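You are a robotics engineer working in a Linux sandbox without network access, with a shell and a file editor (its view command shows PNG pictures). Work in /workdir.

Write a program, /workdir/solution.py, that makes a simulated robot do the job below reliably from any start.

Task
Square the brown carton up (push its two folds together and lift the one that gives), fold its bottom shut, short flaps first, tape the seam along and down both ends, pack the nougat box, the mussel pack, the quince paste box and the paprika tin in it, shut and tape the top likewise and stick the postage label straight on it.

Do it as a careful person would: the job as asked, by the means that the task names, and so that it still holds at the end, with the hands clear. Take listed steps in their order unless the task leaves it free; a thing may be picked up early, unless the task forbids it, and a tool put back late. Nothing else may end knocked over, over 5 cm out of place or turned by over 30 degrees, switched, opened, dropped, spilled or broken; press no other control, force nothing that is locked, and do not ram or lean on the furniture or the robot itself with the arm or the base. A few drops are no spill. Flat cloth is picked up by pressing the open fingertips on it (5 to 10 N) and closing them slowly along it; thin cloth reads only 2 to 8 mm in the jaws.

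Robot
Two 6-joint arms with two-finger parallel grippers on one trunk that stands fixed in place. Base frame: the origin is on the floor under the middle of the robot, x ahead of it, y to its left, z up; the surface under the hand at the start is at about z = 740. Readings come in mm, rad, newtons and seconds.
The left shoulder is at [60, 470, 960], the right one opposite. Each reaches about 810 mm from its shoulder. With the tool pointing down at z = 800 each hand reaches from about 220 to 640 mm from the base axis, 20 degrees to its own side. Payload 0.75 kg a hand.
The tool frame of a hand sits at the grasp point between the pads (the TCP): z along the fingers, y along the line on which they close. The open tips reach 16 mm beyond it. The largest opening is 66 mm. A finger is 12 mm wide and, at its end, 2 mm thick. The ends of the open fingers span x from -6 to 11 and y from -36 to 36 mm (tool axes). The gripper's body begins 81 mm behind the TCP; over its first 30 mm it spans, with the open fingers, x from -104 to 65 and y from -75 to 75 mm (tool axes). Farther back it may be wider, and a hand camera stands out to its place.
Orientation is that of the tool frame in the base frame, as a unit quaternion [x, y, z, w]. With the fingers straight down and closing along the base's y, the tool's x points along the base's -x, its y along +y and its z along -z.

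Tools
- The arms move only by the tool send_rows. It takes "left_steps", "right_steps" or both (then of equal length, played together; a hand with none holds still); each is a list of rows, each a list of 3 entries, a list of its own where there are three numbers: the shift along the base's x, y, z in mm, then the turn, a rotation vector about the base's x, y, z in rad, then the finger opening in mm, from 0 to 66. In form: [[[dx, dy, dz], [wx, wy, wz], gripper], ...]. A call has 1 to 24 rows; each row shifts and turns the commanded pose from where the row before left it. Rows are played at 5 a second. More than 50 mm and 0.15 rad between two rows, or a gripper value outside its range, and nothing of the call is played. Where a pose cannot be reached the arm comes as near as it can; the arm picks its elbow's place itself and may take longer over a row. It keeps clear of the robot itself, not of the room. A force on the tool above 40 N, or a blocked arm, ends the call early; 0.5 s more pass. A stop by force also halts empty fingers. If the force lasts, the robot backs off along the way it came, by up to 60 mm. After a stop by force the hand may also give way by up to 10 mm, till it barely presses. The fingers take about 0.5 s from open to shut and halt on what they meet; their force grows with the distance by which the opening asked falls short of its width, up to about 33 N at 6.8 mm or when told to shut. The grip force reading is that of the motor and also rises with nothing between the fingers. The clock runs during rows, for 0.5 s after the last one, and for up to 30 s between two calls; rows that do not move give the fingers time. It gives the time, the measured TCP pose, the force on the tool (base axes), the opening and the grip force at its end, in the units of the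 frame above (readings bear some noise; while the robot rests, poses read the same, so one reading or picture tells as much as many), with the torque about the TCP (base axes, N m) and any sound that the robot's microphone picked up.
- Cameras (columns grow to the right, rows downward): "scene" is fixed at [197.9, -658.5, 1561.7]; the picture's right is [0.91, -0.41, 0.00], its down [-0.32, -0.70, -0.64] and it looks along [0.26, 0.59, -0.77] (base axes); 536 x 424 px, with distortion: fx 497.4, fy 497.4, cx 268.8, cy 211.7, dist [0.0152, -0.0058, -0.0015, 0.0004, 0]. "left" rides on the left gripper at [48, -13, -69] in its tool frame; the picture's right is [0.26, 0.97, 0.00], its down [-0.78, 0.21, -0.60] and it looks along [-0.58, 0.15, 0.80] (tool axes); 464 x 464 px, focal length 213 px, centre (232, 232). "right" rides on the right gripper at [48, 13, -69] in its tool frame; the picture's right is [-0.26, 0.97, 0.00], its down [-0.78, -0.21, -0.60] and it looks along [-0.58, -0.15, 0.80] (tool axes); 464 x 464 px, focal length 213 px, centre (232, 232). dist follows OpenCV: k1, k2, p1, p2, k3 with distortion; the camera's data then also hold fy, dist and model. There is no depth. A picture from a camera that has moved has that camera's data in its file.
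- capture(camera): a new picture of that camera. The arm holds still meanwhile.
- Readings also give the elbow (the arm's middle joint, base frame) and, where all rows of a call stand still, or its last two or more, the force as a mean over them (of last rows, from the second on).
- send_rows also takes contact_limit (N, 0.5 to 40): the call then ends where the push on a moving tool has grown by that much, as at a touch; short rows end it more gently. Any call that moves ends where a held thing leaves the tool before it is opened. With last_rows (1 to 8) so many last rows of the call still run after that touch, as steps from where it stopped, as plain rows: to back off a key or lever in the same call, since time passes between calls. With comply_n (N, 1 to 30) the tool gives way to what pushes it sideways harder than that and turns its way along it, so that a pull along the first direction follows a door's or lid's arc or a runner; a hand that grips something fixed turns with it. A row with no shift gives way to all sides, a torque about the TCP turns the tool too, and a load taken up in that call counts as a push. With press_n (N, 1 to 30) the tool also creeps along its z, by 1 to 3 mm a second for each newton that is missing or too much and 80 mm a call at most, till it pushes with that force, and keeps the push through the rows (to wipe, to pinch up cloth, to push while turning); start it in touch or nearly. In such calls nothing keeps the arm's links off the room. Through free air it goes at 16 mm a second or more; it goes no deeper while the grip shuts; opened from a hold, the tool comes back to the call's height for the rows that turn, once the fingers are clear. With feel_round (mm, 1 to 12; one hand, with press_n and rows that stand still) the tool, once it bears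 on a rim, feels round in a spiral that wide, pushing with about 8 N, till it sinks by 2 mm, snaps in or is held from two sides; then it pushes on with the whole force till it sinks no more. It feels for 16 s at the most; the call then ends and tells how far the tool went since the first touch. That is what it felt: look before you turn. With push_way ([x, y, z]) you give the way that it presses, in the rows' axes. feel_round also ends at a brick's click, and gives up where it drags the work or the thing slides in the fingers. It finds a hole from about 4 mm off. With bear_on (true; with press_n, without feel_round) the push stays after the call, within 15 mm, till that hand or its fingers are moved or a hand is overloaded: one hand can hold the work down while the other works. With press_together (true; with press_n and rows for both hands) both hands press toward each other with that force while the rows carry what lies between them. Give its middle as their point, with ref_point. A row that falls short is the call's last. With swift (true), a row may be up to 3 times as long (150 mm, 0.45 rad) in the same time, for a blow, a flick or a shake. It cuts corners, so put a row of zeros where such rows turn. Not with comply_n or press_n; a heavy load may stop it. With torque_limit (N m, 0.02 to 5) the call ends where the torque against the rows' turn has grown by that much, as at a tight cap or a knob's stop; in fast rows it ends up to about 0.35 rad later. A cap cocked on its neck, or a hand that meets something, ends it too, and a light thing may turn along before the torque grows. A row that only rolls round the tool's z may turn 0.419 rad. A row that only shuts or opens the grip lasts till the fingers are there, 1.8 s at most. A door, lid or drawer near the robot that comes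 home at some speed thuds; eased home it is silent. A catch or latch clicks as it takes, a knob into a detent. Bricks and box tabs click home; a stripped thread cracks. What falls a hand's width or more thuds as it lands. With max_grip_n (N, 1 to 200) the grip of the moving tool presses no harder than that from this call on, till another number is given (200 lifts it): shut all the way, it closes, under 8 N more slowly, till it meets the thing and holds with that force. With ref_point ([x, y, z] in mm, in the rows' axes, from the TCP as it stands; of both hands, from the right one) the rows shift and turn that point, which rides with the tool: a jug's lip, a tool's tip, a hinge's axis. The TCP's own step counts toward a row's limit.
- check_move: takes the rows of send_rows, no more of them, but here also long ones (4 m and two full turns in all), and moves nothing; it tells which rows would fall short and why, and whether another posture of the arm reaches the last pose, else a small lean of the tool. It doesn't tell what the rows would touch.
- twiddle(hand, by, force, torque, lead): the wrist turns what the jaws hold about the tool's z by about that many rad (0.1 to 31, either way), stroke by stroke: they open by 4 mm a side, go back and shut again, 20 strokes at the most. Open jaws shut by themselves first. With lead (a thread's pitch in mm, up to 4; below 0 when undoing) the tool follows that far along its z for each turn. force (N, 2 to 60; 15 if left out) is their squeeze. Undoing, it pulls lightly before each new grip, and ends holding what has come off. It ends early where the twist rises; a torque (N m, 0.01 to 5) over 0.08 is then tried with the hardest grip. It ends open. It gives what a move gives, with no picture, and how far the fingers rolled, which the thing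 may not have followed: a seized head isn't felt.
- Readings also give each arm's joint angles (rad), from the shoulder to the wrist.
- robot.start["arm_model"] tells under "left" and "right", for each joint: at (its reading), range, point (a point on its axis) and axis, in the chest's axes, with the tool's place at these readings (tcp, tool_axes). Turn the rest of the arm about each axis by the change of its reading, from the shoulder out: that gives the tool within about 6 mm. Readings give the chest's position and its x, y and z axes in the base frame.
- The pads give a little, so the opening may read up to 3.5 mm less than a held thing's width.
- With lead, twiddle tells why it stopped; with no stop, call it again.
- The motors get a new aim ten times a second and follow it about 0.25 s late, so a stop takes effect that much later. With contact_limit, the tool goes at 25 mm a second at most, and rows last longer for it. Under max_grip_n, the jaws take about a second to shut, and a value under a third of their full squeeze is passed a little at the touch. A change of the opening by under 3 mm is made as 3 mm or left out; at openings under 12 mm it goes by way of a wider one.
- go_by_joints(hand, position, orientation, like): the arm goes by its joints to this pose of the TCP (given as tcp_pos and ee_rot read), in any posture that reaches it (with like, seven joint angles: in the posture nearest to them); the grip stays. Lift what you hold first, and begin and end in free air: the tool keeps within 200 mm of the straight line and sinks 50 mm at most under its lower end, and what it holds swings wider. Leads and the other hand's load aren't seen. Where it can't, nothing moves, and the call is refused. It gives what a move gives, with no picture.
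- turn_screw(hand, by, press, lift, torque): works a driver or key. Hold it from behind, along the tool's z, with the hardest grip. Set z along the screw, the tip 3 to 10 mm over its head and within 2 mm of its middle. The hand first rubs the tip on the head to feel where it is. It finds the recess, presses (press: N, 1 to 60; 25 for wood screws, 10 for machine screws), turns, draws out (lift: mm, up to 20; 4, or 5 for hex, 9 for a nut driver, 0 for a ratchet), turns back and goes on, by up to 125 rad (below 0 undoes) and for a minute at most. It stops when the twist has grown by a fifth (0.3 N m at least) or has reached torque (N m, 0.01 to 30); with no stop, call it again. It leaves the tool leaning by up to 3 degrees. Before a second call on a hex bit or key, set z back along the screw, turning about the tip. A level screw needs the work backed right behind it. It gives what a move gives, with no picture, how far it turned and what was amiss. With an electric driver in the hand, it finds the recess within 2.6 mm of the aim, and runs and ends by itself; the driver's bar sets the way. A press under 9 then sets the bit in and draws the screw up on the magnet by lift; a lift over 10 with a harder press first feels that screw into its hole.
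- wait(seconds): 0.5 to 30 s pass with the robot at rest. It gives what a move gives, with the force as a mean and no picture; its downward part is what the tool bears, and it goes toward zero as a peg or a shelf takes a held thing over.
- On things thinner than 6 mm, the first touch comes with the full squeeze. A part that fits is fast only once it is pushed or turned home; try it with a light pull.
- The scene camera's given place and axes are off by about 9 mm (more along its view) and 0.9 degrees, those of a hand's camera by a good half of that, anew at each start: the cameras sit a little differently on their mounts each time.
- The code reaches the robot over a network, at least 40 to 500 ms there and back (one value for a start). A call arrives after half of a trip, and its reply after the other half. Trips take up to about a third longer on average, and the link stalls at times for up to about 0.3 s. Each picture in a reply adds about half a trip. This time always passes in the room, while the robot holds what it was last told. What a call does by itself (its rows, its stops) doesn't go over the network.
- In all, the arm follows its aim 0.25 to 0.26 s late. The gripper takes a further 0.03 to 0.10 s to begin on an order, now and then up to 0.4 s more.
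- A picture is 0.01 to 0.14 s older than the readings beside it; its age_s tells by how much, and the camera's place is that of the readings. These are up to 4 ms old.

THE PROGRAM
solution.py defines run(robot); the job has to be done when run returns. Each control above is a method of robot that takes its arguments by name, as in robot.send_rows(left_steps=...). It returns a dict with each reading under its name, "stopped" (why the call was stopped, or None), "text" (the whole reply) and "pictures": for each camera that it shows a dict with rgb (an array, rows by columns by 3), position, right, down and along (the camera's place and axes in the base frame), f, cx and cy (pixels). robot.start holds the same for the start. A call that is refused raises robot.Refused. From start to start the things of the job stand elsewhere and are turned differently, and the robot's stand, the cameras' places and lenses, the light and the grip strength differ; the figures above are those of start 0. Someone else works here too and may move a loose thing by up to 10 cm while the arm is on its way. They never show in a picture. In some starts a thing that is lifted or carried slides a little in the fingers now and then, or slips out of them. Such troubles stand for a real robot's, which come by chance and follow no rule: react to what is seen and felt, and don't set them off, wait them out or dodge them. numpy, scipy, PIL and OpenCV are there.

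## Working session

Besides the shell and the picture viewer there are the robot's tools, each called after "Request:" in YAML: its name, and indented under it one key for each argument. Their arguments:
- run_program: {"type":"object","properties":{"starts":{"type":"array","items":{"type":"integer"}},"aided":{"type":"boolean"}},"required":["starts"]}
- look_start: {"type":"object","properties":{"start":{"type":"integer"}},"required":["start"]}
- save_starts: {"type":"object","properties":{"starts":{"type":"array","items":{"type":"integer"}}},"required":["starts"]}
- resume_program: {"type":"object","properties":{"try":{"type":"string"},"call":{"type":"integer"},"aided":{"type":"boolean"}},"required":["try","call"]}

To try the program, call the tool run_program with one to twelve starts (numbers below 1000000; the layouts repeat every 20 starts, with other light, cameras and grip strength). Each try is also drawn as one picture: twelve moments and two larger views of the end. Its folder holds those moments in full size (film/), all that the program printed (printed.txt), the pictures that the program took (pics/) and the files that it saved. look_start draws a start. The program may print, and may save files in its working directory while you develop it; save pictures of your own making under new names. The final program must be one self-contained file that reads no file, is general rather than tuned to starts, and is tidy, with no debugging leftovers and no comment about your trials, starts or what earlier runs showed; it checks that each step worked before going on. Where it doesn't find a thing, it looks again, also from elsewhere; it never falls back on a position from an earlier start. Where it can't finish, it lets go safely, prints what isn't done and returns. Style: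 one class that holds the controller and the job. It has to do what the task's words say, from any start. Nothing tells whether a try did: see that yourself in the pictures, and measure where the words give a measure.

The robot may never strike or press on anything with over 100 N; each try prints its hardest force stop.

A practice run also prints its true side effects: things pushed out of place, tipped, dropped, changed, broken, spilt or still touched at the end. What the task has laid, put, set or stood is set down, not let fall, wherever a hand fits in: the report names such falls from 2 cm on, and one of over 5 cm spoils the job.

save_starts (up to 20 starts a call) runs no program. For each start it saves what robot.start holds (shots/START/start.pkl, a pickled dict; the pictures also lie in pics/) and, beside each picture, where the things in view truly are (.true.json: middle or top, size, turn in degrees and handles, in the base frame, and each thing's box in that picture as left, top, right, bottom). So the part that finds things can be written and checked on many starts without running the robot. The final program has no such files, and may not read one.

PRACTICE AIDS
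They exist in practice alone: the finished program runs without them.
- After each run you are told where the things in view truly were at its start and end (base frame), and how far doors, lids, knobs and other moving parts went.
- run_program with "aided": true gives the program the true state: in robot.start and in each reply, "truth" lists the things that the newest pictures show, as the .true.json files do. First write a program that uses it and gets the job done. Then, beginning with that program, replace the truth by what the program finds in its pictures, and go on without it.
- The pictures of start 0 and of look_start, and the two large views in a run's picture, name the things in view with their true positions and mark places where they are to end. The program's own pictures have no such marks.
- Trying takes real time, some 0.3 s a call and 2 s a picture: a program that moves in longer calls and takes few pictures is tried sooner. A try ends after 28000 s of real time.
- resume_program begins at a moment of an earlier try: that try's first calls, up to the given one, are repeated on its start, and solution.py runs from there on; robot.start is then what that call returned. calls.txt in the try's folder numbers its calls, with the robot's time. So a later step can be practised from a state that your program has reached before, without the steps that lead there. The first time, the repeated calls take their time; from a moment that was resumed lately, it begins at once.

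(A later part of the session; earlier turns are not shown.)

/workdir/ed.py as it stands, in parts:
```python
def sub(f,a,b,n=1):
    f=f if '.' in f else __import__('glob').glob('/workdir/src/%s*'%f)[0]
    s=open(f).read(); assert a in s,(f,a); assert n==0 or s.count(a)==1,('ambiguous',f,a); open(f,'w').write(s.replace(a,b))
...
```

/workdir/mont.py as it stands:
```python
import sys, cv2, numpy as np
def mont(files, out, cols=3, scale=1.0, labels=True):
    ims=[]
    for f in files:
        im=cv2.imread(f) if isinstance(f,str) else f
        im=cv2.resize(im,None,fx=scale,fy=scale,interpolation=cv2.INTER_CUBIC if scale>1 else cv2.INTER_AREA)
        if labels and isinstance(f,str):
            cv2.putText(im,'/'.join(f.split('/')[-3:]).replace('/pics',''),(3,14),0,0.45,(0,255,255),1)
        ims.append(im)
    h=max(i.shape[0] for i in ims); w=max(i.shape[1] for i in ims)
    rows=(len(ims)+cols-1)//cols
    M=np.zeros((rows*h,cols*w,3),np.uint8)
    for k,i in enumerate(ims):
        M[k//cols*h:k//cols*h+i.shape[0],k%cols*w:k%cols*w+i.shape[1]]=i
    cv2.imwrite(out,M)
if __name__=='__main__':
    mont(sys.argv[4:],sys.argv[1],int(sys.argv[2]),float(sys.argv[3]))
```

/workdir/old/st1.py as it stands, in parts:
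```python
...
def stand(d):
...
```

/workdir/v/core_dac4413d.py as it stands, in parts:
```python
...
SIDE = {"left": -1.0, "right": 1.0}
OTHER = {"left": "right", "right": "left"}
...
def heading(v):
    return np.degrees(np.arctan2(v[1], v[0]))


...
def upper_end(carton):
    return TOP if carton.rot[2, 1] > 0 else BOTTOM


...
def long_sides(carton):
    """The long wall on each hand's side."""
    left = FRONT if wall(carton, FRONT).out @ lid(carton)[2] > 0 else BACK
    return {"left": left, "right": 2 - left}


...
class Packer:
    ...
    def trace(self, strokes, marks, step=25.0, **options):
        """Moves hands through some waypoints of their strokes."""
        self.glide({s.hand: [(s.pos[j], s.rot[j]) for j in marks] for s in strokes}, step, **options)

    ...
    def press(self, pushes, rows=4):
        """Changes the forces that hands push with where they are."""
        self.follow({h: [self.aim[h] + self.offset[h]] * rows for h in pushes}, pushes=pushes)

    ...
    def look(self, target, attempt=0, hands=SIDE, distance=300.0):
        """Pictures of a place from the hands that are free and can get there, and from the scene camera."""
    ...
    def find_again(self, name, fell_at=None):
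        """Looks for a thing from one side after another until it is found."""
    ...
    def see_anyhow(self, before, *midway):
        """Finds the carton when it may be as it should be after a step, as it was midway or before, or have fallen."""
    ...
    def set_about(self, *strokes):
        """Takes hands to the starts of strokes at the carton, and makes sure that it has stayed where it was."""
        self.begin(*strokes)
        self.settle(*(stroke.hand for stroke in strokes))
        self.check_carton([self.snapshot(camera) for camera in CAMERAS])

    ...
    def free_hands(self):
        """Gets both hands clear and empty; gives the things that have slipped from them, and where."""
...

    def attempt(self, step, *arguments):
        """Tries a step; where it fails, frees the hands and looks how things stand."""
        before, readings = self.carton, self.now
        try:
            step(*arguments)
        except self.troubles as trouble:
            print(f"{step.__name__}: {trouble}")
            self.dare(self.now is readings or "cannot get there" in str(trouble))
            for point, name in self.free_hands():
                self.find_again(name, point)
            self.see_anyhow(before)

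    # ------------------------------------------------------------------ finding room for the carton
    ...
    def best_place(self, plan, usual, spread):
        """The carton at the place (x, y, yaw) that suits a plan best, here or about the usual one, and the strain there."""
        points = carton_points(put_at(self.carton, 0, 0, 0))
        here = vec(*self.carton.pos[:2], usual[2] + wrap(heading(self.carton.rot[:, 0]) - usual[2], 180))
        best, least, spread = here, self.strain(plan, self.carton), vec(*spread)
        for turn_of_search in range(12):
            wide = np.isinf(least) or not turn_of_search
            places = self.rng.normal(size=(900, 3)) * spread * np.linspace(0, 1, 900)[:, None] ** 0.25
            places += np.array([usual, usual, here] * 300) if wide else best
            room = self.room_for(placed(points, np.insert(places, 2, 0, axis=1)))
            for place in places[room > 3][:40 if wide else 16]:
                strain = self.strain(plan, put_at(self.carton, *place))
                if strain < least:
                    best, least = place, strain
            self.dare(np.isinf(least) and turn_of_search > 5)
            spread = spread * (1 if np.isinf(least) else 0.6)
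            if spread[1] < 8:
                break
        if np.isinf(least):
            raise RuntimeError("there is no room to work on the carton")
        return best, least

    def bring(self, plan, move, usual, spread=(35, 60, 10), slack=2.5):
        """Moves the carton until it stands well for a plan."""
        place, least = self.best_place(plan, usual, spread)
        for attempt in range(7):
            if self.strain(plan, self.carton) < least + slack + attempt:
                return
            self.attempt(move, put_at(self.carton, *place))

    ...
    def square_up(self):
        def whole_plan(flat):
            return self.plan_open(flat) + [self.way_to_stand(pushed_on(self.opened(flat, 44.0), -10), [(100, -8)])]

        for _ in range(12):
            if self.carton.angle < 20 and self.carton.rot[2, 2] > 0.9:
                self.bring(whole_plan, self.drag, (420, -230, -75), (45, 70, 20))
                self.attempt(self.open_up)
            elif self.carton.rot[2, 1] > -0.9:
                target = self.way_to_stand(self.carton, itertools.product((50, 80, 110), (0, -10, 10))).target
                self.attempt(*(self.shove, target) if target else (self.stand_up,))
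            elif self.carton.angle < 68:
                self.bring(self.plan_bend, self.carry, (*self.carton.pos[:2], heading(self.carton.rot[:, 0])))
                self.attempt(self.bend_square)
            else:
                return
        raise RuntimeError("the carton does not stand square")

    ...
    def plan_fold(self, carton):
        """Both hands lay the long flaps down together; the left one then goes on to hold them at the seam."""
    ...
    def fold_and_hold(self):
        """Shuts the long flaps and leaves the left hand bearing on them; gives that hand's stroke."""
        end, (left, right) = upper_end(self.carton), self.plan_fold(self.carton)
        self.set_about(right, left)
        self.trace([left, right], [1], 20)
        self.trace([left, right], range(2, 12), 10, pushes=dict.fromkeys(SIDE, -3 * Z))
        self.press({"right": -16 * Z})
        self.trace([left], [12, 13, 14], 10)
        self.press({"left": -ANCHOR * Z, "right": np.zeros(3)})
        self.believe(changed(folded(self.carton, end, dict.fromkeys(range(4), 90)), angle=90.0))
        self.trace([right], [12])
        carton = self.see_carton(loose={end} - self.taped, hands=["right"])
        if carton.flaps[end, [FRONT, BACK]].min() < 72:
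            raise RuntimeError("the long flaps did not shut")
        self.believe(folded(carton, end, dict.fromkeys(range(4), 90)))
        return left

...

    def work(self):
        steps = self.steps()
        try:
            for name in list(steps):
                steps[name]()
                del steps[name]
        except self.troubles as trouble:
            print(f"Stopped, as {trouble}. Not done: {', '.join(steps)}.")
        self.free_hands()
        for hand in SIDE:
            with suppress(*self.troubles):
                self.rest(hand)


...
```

View /workdir/v/m.png

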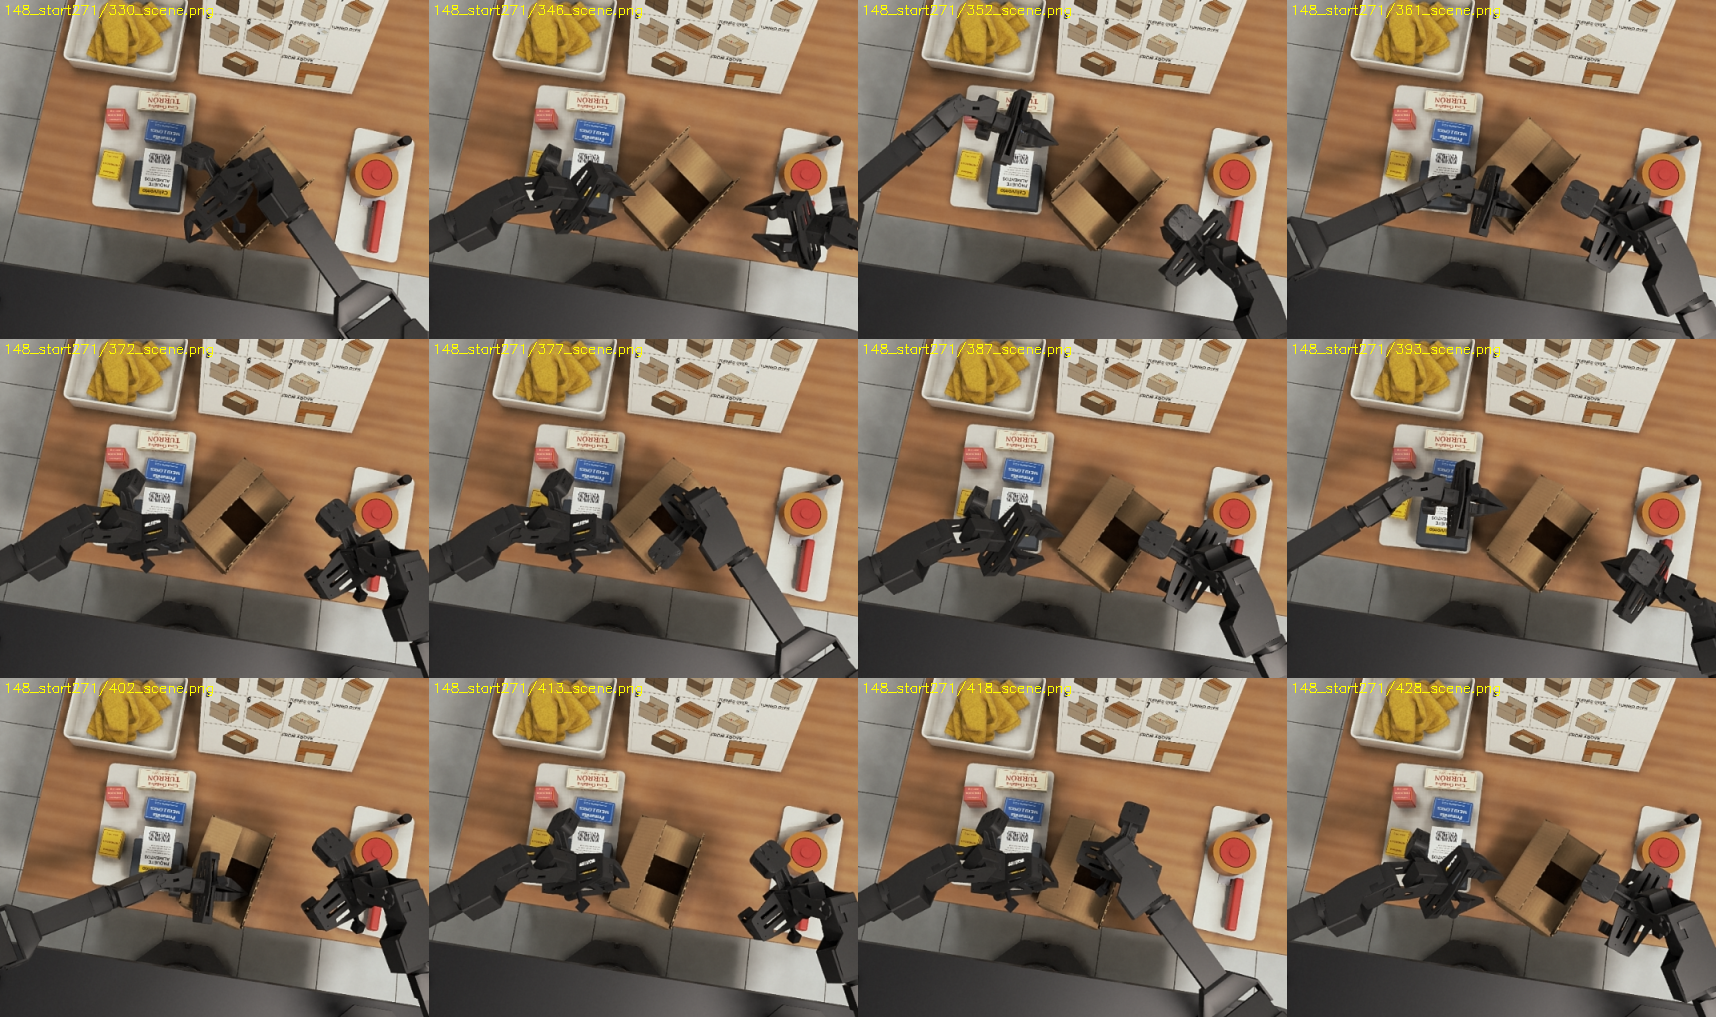

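```bash
cd /workdir && P=runs/148_start271/pics; python3 mont.py v/m.png 4 0.9 $P/342_left.png $P/344_right.png $P/350_left.png $P/351_right.png $P/360_right.png $P/363_right.png $P/369_left.png $P/371_right.png $P/391_left.png $P/392_right.png $P/401_right.png $P/404_right.png; ls runs/148_start271/film
```

```text
00_0s.png
01_79s.png
02_203s.png
03_363s.png
04_550s.png
05_640s.png
06_725s.png
07_810s.png
08_879s.png
09_940s.png
10_981s.png
11_1025s.png
```

View /workdir/v/m.png

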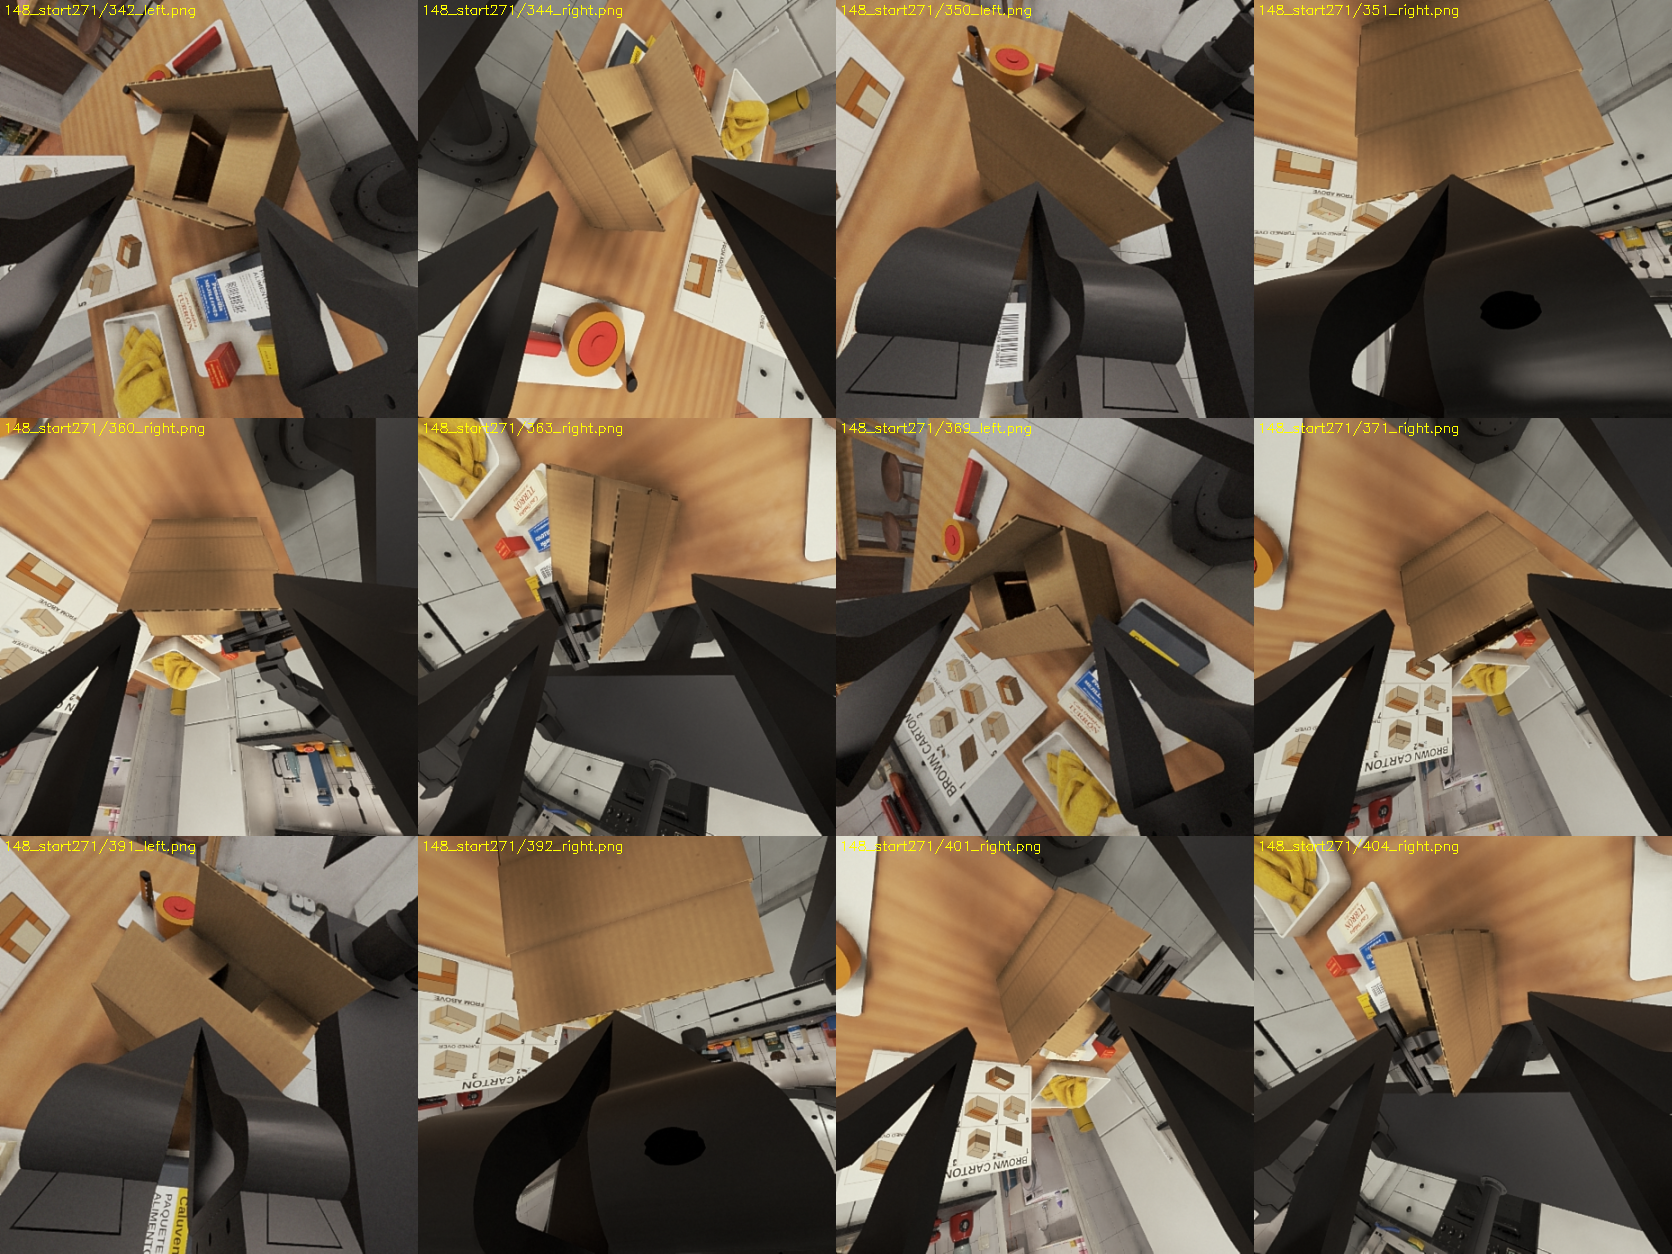

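```bash
cd /workdir && cat src/00_head.py; cat runs/148_start264/pics/008_left.json | head -c 900; ls runs/148_start264/pics | grep -v json | tail -24 | tr '\n' ' '; sed -n '/^def true_camera/,/^def calibrate/p' src/12_vision.py | head -60; sed -n '/^def colour_votes/,/^def best_views/p' src/14_match.py
```

```text
"""Squares up a flat carton, shuts and tapes its bottom, packs it, seals it and labels it.

Lengths are in mm and poses are true poses in the base frame: the joint readings plus
offsets that the program finds from its own pictures.
"""
import itertools
from contextlib import suppress
from types import SimpleNamespace as Record

import cv2
import numpy as np
from scipy.sparse.csgraph import dijkstra
from scipy.spatial.transform import Rotation

X, Y, Z = np.eye(3)
SIDE = {"left": -1.0, "right": 1.0}
OTHER = {"left": "right", "right": "left"}
CAMERAS = ("left", "right", "scene")
TABLE = 740.0

# The arms.
LOW = np.array([-3.054, -1.815, 0.035, -3.054, -1.832, -3.054])
HIGH = np.array([3.054, 1.221, 3.106, 3.054, 2.199, 3.054])
UPPER_ARM, ELBOW_BEND, FOREARM, HAND = np.hypot(300, 60), np.arctan2(60, 300), 300.0, 199.7
STIFFNESS = np.array([200.0, 300.0, 300.0, 100.0, 100.0, 30.0])
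JOINT_COST = np.array([1.5, 1.5, 1.2, 0.6, 0.7, 0.5])
TIP = np.array([0.0, 0.0, 16.0])
# The balls (x, y, z, radius) round a hand that the robot keeps clear of its own body.
SHELL = np.array([(0, 0, -32, 49), (0, 45, -80, 31), (0, -45, -80, 31), (-85, 0, -112, 28), (42, 0, -86, 22),
                  (0, 0, -150, 25), (0, 0, -200, 25)], float)
OPEN = 66.0
ANCHOR = 24.0  # the force with which one hand holds the carton down while the other tapes it

# The first look round: where each hand's camera goes, the spot of the table it looks at, and its roll.
SURVEY = {"left": [(350, 0, 1000, 450, 200, 0), (300, 400, 1050, 400, 150, -30), (300, 0, 1000, 400, -200, -30),
                   (330, 100, 1120, 560, 0, 0), (380, 50, 1000, 400, -150, 150), (350, 50, 1000, 400, 200, 150),
                   (380, 220, 1120, 450, 100, 120), (500, 350, 1000, 450, 200, 30), (250, 100, 1000, 450, 200, 90),
                   (330, 250, 1150, 480, 150, 0)],
          "right": [(350, 0, 1000, 450, -200, 0), (400, -150, 1000, 500, 50, 30), (350, -100, 1000, 400, 100, 150),
                    (350, -150, 1000, 500, 0, -120), (250, -350, 1000, 450, -450, 120),
                    (500, -400, 1050, 400, -200, -90), (480, -300, 1000, 400, -500, -90),
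                    (250, -600, 1050, 450, -500, 30), (330, -450, 1130, 500, -400, -60), (330, -200, 1130, 520, -200, 0)]}

# The carton: its inner size, its flaps and its board. Walls go front, right, back, left; ends go bottom, top.
LENGTH, WIDTH, FLAP, BOARD = 210.0, 145.0, 73.0, 3.7
FRONT, RIGHT, BACK, LEFT = range(4)
BOTTOM, TOP = range(2)
HINGE = (48.5, 45.0, 48.5, 45.0)
HALF_LONG, HALF_WIDE = LENGTH / 2 + BOARD, WIDTH / 2 + BOARD
LIKELY, SURE = 0.26, 0.33  # how well its edges show where the carton is taken to be

# The other things: sizes, and the tones (with their spread) that they show against white.
GOODS = {"nougat box": ((135, 52, 22), "cream"), "mussel pack": ((100, 56, 28), "blue"),
         "quince paste box": ((70, 50, 36), "yellow"), "paprika tin": ((48, 38, 66), "red")}
SLOTS = {"nougat box": (-63, 0), "mussel pack": (65, 0), "quince paste box": (0, 28), "paprika tin": (0, -40)}
LABEL, FEEDER, BOARDS, TRAY = (114, 76), (118, 120, 75), ("goods", "gun"), 8.0
GUN_GRIP, GUN_WIDTH, ROLLER = np.array([-52.0, -18.0, -9.0]), 21.7, np.array([141.5, -50.5, 0.0])
COLOURS = {"wood": ((-0.37, 0.25, 0.33), (0.4, 0.06, 0.08)), "card": ((-0.24, 0.16, 0.32), (0.4, 0.04, 0.07)),
           "white": ((0.1, 0, 0), (0.3, 0.04, 0.05)), "cream": ((0, 0.055, 0.11), (0.4, 0.055, 0.065)),
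           "blue": ((-0.65, -0.43, -0.4), (0.6, 0.25, 0.22)), "yellow": ((-0.1, 0.11, 1.1), (0.5, 0.12, 0.45)),
           "red": ((-0.8, 0.98, 0.28), (0.6, 0.33, 0.35)), "orange": ((-0.5, 0.37, 0.72), (0.5, 0.12, 0.25)),
           "slate": ((-0.85, -0.05, -0.09), (0.4, 0.07, 0.09))}
{"position": [350.5, -2.6, 997.8], "right": [-0.0068, -0.7927, -0.6096], "down": [-0.958, 0.1799, -0.2233], "along": [0.2867, 0.5825, -0.7606], "f": 213.1, "cx": 232.0, "cy": 232.0, "age_s": 0.111}392_right.png 393_scene.png 400_left.png 402_right.png 403_scene.png 405_left.png 422_left.png 426_right.png 443_right.png 445_right.png 446_scene.png 448_left.png 457_left.png 459_right.png 460_scene.png 462_left.png 464_right.png 465_scene.png 467_left.png 471_right.png 472_scene.png 474_left.png 476_right.png 477_scene.png def true_camera(view, error):
    """A camera's place, given the errors of its arm's six joints and the shift and turn of its mount."""
    pos, rot = view.mount[0] + error[6:9], turn(error[9:]) @ view.mount[1]
    if view.camera == "scene":
        return pos, rot
    tool_pos, tool_rot = forward(view.camera, view.joints + error[:6])
    return tool_pos + tool_rot @ pos, tool_rot @ rot


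def calibrate(views, pairs):
def colour_votes(view, points, colours):
    """How well points of the world show their colours (0 to 1), and whether the view can tell."""
    pixels = project(view, points)
    off = (sample(view.tone, pixels) - colours[..., :3]) / colours[..., 3:]
    known = sample(view.clear, pixels) * ((view.pos - points)[..., 2] > 0.35 * norm(view.pos - points))
    return known * np.exp(-0.5 * (off * off).sum(-1)), known


def placed(points, places, shift=True):
    """Points of a thing at each of its places, which are rows of x, y, z and yaw."""
    turned = points @ np.swapaxes(about(2, np.radians(places[..., 3])), -1, -2)
    return turned + places[..., None, :3] * shift


def agreement(shape, places, views, level, near=None):
    """How well a shape's edges and colours show at each of its places.

    What each view can see of the shape is worked out for the place near; without it, only what
    shows from above is used.
    """
    sums = np.zeros((4, len(places)))
    for view in views:
        eye = 1e5 * Z if near is None else (view.pos - near[:3]) @ spin(Z, near[3])
        edges, marks = (rows[~hidden(rows[:, :3], eye, shape.boxes)] for rows in (shape.edges, shape.spots))
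        if near is None:
            edges = edges[::len(edges) // 40 + 1]
        votes = edge_votes(view, placed(edges[:, :3], places), placed(edges[:, 3:], places, False), level)
        sums += np.array([vote.sum(-1) for vote in votes + colour_votes(view, placed(marks[:, :3], places), marks[:, 3:])])
    return sums[0] / (sums[1] + 0.2 * len(shape.edges)), sums[2] / (sums[3] + 0.3 * len(shape.spots) + 1e-6)


def best_views(shape, place, views, count=8):
```

```bash
cd /workdir && cat x_drop.py; cat dry.py | head -90; cat dryall.sh; nproc
```

```text
exec(open('/workdir/dev.py').read())
def drop(d,name,onto,off,yaw):
    hand=d.easiest(lambda h:d.plan_relay(h,name)).hand
    o=d.things[onto]; top=o.place[2]+(d.size_of(onto)[2] if onto in GOODS else 0)
    spot=vec(*placed(vec(*off,0)[None],o.place)[0,:2],top+15,o.place[3]+yaw)
    say('DROP',name,'onto',onto,off,yaw,hand)
    stroke,size=d.approach(name,lambda:d.plan_relay(hand,name,spot)),d.size_of(name); grip=stroke.grip
    d.grasp(name,stroke,size[1],15,fill(box((size[2]/2*Z-grip.held_pos)@grip.held_rot,size,grip.held_rot.T),12))
    d.travel(hand,stroke.q[5],pace=.8); d.trace([stroke],[6]); d.let_go(hand,OPEN); d.trace([stroke],[5]); p=d.tip(hand)
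    t0=time.process_time(); d.find_again(name,p); b=d.world[name]
    say('  FOUND',I(b.centre),I(2*b.half),'tilt %.0f'%np.degrees(np.arccos(b.rot[2,2])),'cpu %.0f'%(time.process_time()-t0))
def run(robot):
    d=Dev(robot); d.probing=False; d.verbose=False
    for a in (('nougat box','mussel pack',(0,0),25),('nougat box','mussel pack',(0,62),90),('nougat box','quince paste box',(0,-34),0),('nougat box','quince paste box',(-70,0),0),('mussel pack','nougat box',(30,35),20),('mussel pack','quince paste box',(0,45),70)):
        try: drop(d,*a)
        except Exception as e:
            say('  FAIL',traceback.format_exc()[-400:])
            try:
                for p,n in d.free_hands(): d.find_again(n,p)
            except Exception: say(traceback.format_exc()[-400:])
        d.ck('dropped')
    try: pass
    except Exception: say(traceback.format_exc())
exec(open('/workdir/dev.py').read())
class Fake:
    class Refused(Exception): pass
    def __init__(s,n): s.start=pickle.load(open('/workdir/shots/%d/start.pkl'%n,'rb'))
class Dry(Dev):
    rows=0
    def call(s,name,**kw):
        s.n+=1; r=dict(s.now); r['stopped']=None
        k=max([len(v) for n,v in kw.items() if n.endswith('_steps')]+[0]); r['t']+=k/5+.8+kw.get('seconds',0)+3*(name=='go_by_joints')
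        for h in SIDE:
            p,R=forward(h,s.aim[h]); r[h+'_tcp_pos']=p.tolist(); r[h+'_ee_rot']=Rotation.from_matrix(R).as_quat().tolist(); r[h+'_joint angles']=np.insert(s.aim[h],2,0).tolist()
            r[h+'_finger_gap']=max(s.grip[h],s.width.get(h,0))
        s.now=r; s.heard+='rip snap'; return r
    width={}
    def grasp(s,name,stroke,width,*a):
        s.width={stroke.hand:width}; Packer.grasp(s,name,stroke,width,*a)
    def unload(s,h): s.width={}; return Packer.unload(s,h)
    def snapshot(s,c): s.call('capture'); return None
    def ck(s,name=''): say('CK',name,'t %.0f'%s.now['t'],'cpu %.0f'%(time.process_time()-s.t0))
    def match_carton(s,guesses,views,**f): return changed(guesses[0],score=1)
    def spot(s,n,views,*a): s.note(n,s.things[n].shape,s.things[n].place); return 0
    def check_carton(s,views): pass
    def pinch_flap(s): s.set_grip("right",0)
    def buckle(s,*a): Packer.buckle(s,*a); return True
    def see_flat(s): s.look(vec(*s.carton.pos[:2],s.table),0,distance=340); return True
    def see_anyhow(s,*a): s.look(s.carton.pos,0,distance=360)
    def tape_cover(s):
        top, ahead, left = lid(s.carton)
        for way in (1,-1): s.peek("right", top + way * HALF_LONG * ahead, heading(way * ahead - 0.7 * left), 40, 200)
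        return [1]
    def survey(s):
        s.__dict__.update(pickle.load(open('/workdir/v/map%d.pkl'%s.layout,'rb'))); s.homes={}; s.passed=set(); s.parked=set()
        for h in SIDE: s.restart(h); s.rest(h)
    def free_hands(s):
        pickle.dump({k:v for k,v in s.__dict__.items() if k not in('robot','troubles')},open('/workdir/v/dry%d.pkl'%s.layout,'wb')); return Packer.free_hands(s)
    def attempt(s,step,*a):
        s.ck(step.__name__+' '+' '.join(str(x) if not isinstance(x,Record) else I(x.pos[:2]) for x in a)); step(*a)
def load(n):
    global _log; _log=sys.stdout
    d=Dry(Fake(n)); d.__dict__.update(pickle.load(open('/workdir/v/dry%d.pkl'%n,'rb'))); d.t0=time.process_time(); return d
if __name__=='__main__' and len(sys.argv)>1:
    _log=sys.stdout
    for n in map(int,sys.argv[1:]):
        say('######## layout',n); d=Dry(Fake(n)); d.layout=n; d.t0=time.process_time()
        try: d.work()
        except Exception: say(traceback.format_exc())
        say('end t %.0f calls %d cpu %.0f'%(d.now['t'],d.n,time.process_time()-d.t0))
#!/bin/bash
export OMP_NUM_THREADS=1 OPENBLAS_NUM_THREADS=1
cd /workdir; echo ${@:-$(seq 0 19)} | tr ' ' '\n' | xargs -P2 -I{} sh -c 'timeout 400 python3 dry.py {} > v/dry{}.txt 2>&1'
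for n in ${@:-$(seq 0 19)}; do echo "$n: $(grep -h 'GAVE UP\|Error\|^end' v/dry$n.txt | cut -c1-150 | tr '\n' ' ') | $(grep -h '  place' v/dry$n.txt | awk '{printf "%s,%s,%s:%s  ",$2,$3,$4,$6}')"; done
2
```

```bash
cd /workdir && for n in $(seq 0 19); do echo "$n: $(grep -h '  place\|^CK' v/dry$n.txt | sed -n '1,/bend_square/p' | sed 's/ t [0-9]* cpu [0-9]*//; s/ ([0-9]* s)//; s/strain //g' | tr '\n' ';' | cut -c1-260)"; done; P=runs/148_start270/pics; ls $P | grep scene.png | tr '\n' ' '
```

```text
0:   place 439 -285 -68 5.5 now 447 -271 55 inf;CK drag 439 -285;CK drag 439 -285;CK open_up ;CK stand_up ;  place 444 -226 -78 0.2 now 420 -254 -68 1.6;CK bend_square ;
1:   place 464 -243 -62 1.1 now 513 -230 -73 8.4;CK drag 464 -243;CK open_up ;CK stand_up ;  place 429 -228 -71 0.4 now 420 -213 -62 1.0;CK bend_square ;
2:   place 453 -196 -77 2.0 now 466 -179 -75 4.9;CK drag 453 -196;CK open_up ;CK stand_up ;  place 421 -225 -83 0.2 now 420 -163 -77 0.8;CK bend_square ;
3:   place 430 -228 -86 3.9 now 466 -211 80 inf;CK drag 430 -228;CK open_up ;CK stand_up ;  place 441 -202 -86 0.2 now 420 -194 -86 0.6;CK bend_square ;
4:   place 454 -169 89 5.8 now 359 -173 -77 9.5;CK drag 454 -169;CK open_up ;CK stand_up ;  place 425 -142 89 0.8 now 420 -135 89 0.8;CK bend_square ;
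5:   place 362 -292 -90 7.8 now 346 -304 86 11.6;CK drag 362 -292;CK open_up ;CK shove 441 -272;CK stand_up ;  place 393 -250 -83 0.2 now 420 -272 -90 3.6;CK carry 393 -250;CK bend_square ;
6:   place 501 -156 -82 1.1 now 435 -197 -90 5.6;CK drag 501 -156;CK open_up ;CK stand_up ;  place 417 -121 89 0.7 now 420 -122 -82 1.0;CK bend_square ;
7:   place 379 -250 -82 4.0 now 396 -245 -86 5.2;CK open_up ;CK shove 444 -216;CK stand_up ;  place 423 -236 -82 0.2 now 420 -216 -86 0.5;CK bend_square ;
8:   place 451 -199 -71 1.9 now 439 -189 68 8.2;CK drag 451 -199;CK open_up ;CK stand_up ;  place 412 -149 -76 0.8 now 420 -166 -71 0.8;CK bend_square ;
9:   place 448 -193 -70 1.9 now 403 -204 -67 12.9;CK drag 448 -193;CK open_up ;CK stand_up ;  place 398 -185 -63 0.8 now 420 -162 -70 0.9;CK bend_square ;
10:   place 354 -345 -88 11.4 now 355 -373 -72 inf;CK drag 354 -345;CK drag 354 -345;CK open_up ;CK shove 430 -317;CK stand_up ;  place 414 -292 -83 2.4 now 420 -317 -84 inf;CK carry 414 -292;CK bend_square ;
11:   place 416 -202 -82 17.6 now 496 -213 81 inf;CK drag 416 -202;CK open_up ;CK shove 522 -173;CK shove 602 -177;CK stand_up ;  place 434 -202 -84 0.2 now 420 -177 -82 0.9;CK bend_square ;
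12:   place 503 -206 -67 1.0 now 506 -223 -55 3.2;CK open_up ;CK stand_up ;  place 421 -231 -61 0.8 now 420 -195 -55 2.9;CK bend_square ;
13:   place 452 -249 -52 3.6 now 399 -258 59 23.1;CK drag 452 -249;CK open_up ;CK stand_up ;  place 395 -186 -53 1.3 now 420 -222 -52 1.9;CK bend_square ;
14:   place 394 -161 90 4.0 now 369 -139 76 8.7;CK drag 394 -161;CK open_up ;CK shove 444 -128;CK stand_up ;  place 411 -117 88 0.7 now 420 -128 90 0.8;CK bend_square ;
15:   place 414 -163 -89 3.1 now 460 -158 69 11.2;CK drag 414 -163;CK open_up ;CK shove 463 -128;CK stand_up ;  place 401 -125 88 0.7 now 420 -128 -89 0.8;CK bend_square ;
16:   place 436 -296 -56 9.9 now 473 -333 80 inf;CK drag 436 -296;CK drag 436 -296;CK drag 436 -296;CK drag 436 -296;CK open_up ;CK stand_up ;  place 439 -228 -68 0.7 now 420 -265 -70 2.6;CK bend_square ;
17:   place 496 -211 -69 2.4 now 479 -244 -83 inf;CK drag 496 -211;CK open_up ;CK stand_up ;  place 443 -230 -77 0.2 now 420 -179 -69 0.8;CK bend_square ;
18:   place 421 -298 -67 3.8 now 463 -301 -86 13.7;CK drag 421 -298;CK open_up ;CK stand_up ;  place 408 -248 -71 0.7 now 408 -267 -67 3.1;CK bend_square ;
19:   place 404 -310 -82 5.7 now 440 -319 85 11.7;CK drag 404 -310;CK open_up ;CK shove 449 -278;CK stand_up ;  place 401 -251 -77 0.3 now 420 -278 -82 2.9;CK carry 401 -251;CK bend_square ;
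000_scene.png 070_scene.png 080_scene.png 094_scene.png 101_scene.png 115_scene.png 125_scene.png 139_scene.png 147_scene.png 166_scene.png 175_scene.png 190_scene.png 195_scene.png 223_scene.png 232_scene.png 246_scene.png 254_scene.png 274_scene.png 282_scene.png 296_scene.png 304_scene.png 327_scene.png 333_scene.png 342_scene.png 347_scene.png 358_scene.png 364_scene.png 370_scene.png 377_scene.png 382_scene.png 387_scene.png 390_scene.png 396_scene.png 407_scene.png 
```

```bash
cd /workdir && P=runs/148_start270/pics; python3 mont.py v/m.png 5 0.62 $(for n in 070 094 115 125 139 166 190 195 223 246 274 296 304 327 342 358 364 377 382 407; do echo $P/${n}_scene.png; done)
```

```text
(no output)
```

View /workdir/v/m.png

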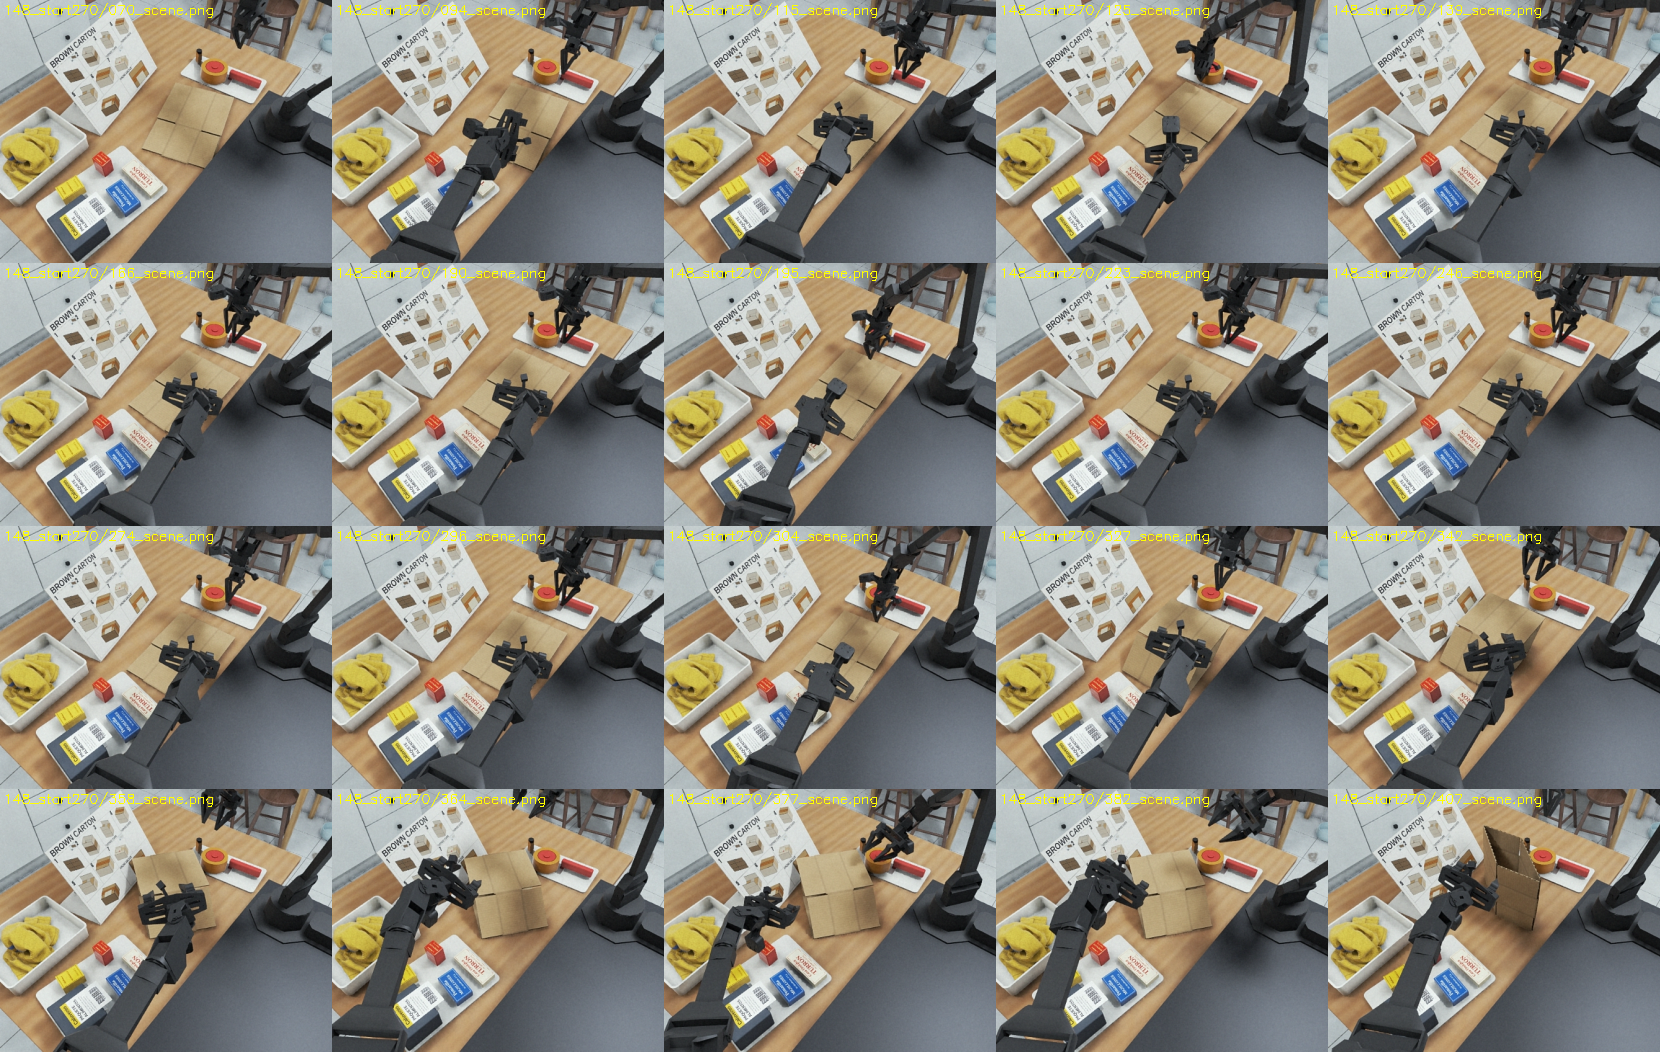

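```bash
cd /workdir && cat ed.py && cat > /tmp/e1.py <<'EOF'
exec(open('/workdir/ed.py').read())
sub('40','for turn_of_search in range(12):','for turn_of_search in range(15):')
sub('40','spread = spread * (1 if np.isinf(least) else 0.6)','spread = spread * (1.12 if np.isinf(least) else 0.6)')
sub('50','self.bring(self.plan_bend, self.carry, (*self.carton.pos[:2], heading(self.carton.rot[:, 0])))','self.bring(self.plan_bend, self.carry, (415, -220, -75))')
sub('60','''        """Shuts the long flaps and leaves the left hand bearing on them; gives that hand's stroke."""
        end, (left, right) = upper_end(self.carton), self.plan_fold(self.carton)
        self.set_about(right, left)
        self.trace([left, right], [1], 20)
        self.trace([left, right], range(2, 12), 10, pushes=dict.fromkeys(SIDE, -3 * Z))
        self.press({"right": -16 * Z})
''','''        """Shuts the long flaps and leaves the left hand bearing on them; gives that hand's stroke.

        A flap that is well ahead of the other goes down first, and the carton is held by it so that it does not slide.
        """
        end, (left, right) = upper_end(self.carton), self.plan_fold(self.carton)
        angle = {hand: self.carton.flaps[end, index] for hand, index in long_sides(self.carton).items()}
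        first = [stroke for stroke in (left, right) if angle[stroke.hand] > angle[OTHER[stroke.hand]] - 25]
        self.set_about(right, left)
        self.trace([left, right], [1], 20)
        self.trace(first, range(2, 12), 10, pushes={stroke.hand: -3 * Z for stroke in first})
        if len(first) == 1:
            self.press({first[0].hand: -16 * Z})
            self.trace([left if first[0] is right else right], range(2, 12), 10)
        self.press({"left": -3 * Z, "right": -16 * Z})
''')
sub('35','''    def attempt(self, step, *arguments):
        """Tries a step; where it fails, frees the hands and looks how things stand."""
''','''    def recover(self, before):
        """Frees the hands and looks how things stand."""
        for point, name in self.free_hands():
            self.find_again(name, point)
        self.see_anyhow(before)

    def attempt(self, step, *arguments):
        """Tries a step, and recovers where it fails."""
''')
sub('35','''            for point, name in self.free_hands():
                self.find_again(name, point)
            self.see_anyhow(before)
''','''            self.recover(before)
''')
sub('90','''    def work(self):
        steps = self.steps()
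        try:
            for name in list(steps):
                steps[name]()
''','''    def persist(self, step):
        """Carries out a step of the job; from a dead end, it is taken up anew after a fresh look."""
        for tries_left in (2, 1, 0):
            try:
                return step()
            except self.troubles as trouble:
                if not tries_left or self.carton is None:
                    raise
                print(f"Looking afresh, as {trouble}.")
                self.recover(self.carton)

    def work(self):
        steps = self.steps()
        try:
            for name in list(steps):
                self.persist(steps[name])
''')
EOF
python3 /tmp/e1.py && cat src/80_label.py | sed -n '45,80p'
```

```text
def sub(f,a,b,n=1):
    f=f if '.' in f else __import__('glob').glob('/workdir/src/%s*'%f)[0]
    s=open(f).read(); assert a in s,(f,a); assert n==0 or s.count(a)==1,('ambiguous',f,a); open(f,'w').write(s.replace(a,b))
def between_(f,a,b,new):
    f=f if '.' in f else __import__('glob').glob('/workdir/src/%s*'%f)[0]
    s=open(f).read(); i=s.index(a); j=s.index(b,i+1) if b else len(s); open(f,'w').write(s[:i]+new+s[j:])

    def plan_dab(self):
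        """A fingertip presses the label down spot by spot, from its middle outward."""
        place = self.things["label"].place
        marks = [(x, y, z) for x in (0, 24, 48, -24, -48) for y in (0, -28, 28) for z in (12, 0)]
        points = placed(np.array([(0, 0, 70)] + marks + [(0, 0, 70)], float), place)
        rot, tilt, _, _ = tool_options([10, 25, 40], place[3] + vec(-90, 90))
        pos = np.stack([touching(point, Z, rot) for point in points], 1)
        return self.choose("right", pos, rot[:, None], tilt / 20, opening=0, touch=("carton", "label"))

    def dab(self):
        stroke = self.plan_dab()
        self.begin(stroke)
        for j in range(1, len(stroke.pos) - 1, 2):
            self.trace([stroke], [j])
            self.trace([stroke], [j + 1], 6, pushes={"right": -4 * Z})
            self.trace([stroke], [j], pushes={"right": np.zeros(3)})
        self.trace([stroke], [-1])
        self.see_carton()
        self.find_again("label")

    def labelled(self):
        off = np.abs((self.things["label"].place[:3] - self.carton.pos) @ self.carton.rot[:, ::2])
        return (off < (HALF_LONG, HALF_WIDE)).all()

    def stick_label(self):
        for _ in range(4):
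            if not self.labelled():
                self.bring(lambda carton: [self.plan_label(carton)], self.drag, (370, -130, -10), (35, 60, 15), 5)
                self.attempt(self.lay_label)
        if not self.labelled():
            raise RuntimeError("the label is not on the carton")
        self.attempt(self.dab)
        if abs(wrap(self.things["label"].place[3] - heading(lid(self.carton)[1]), 180)) > 8:
            raise RuntimeError("the label sits askew")
```

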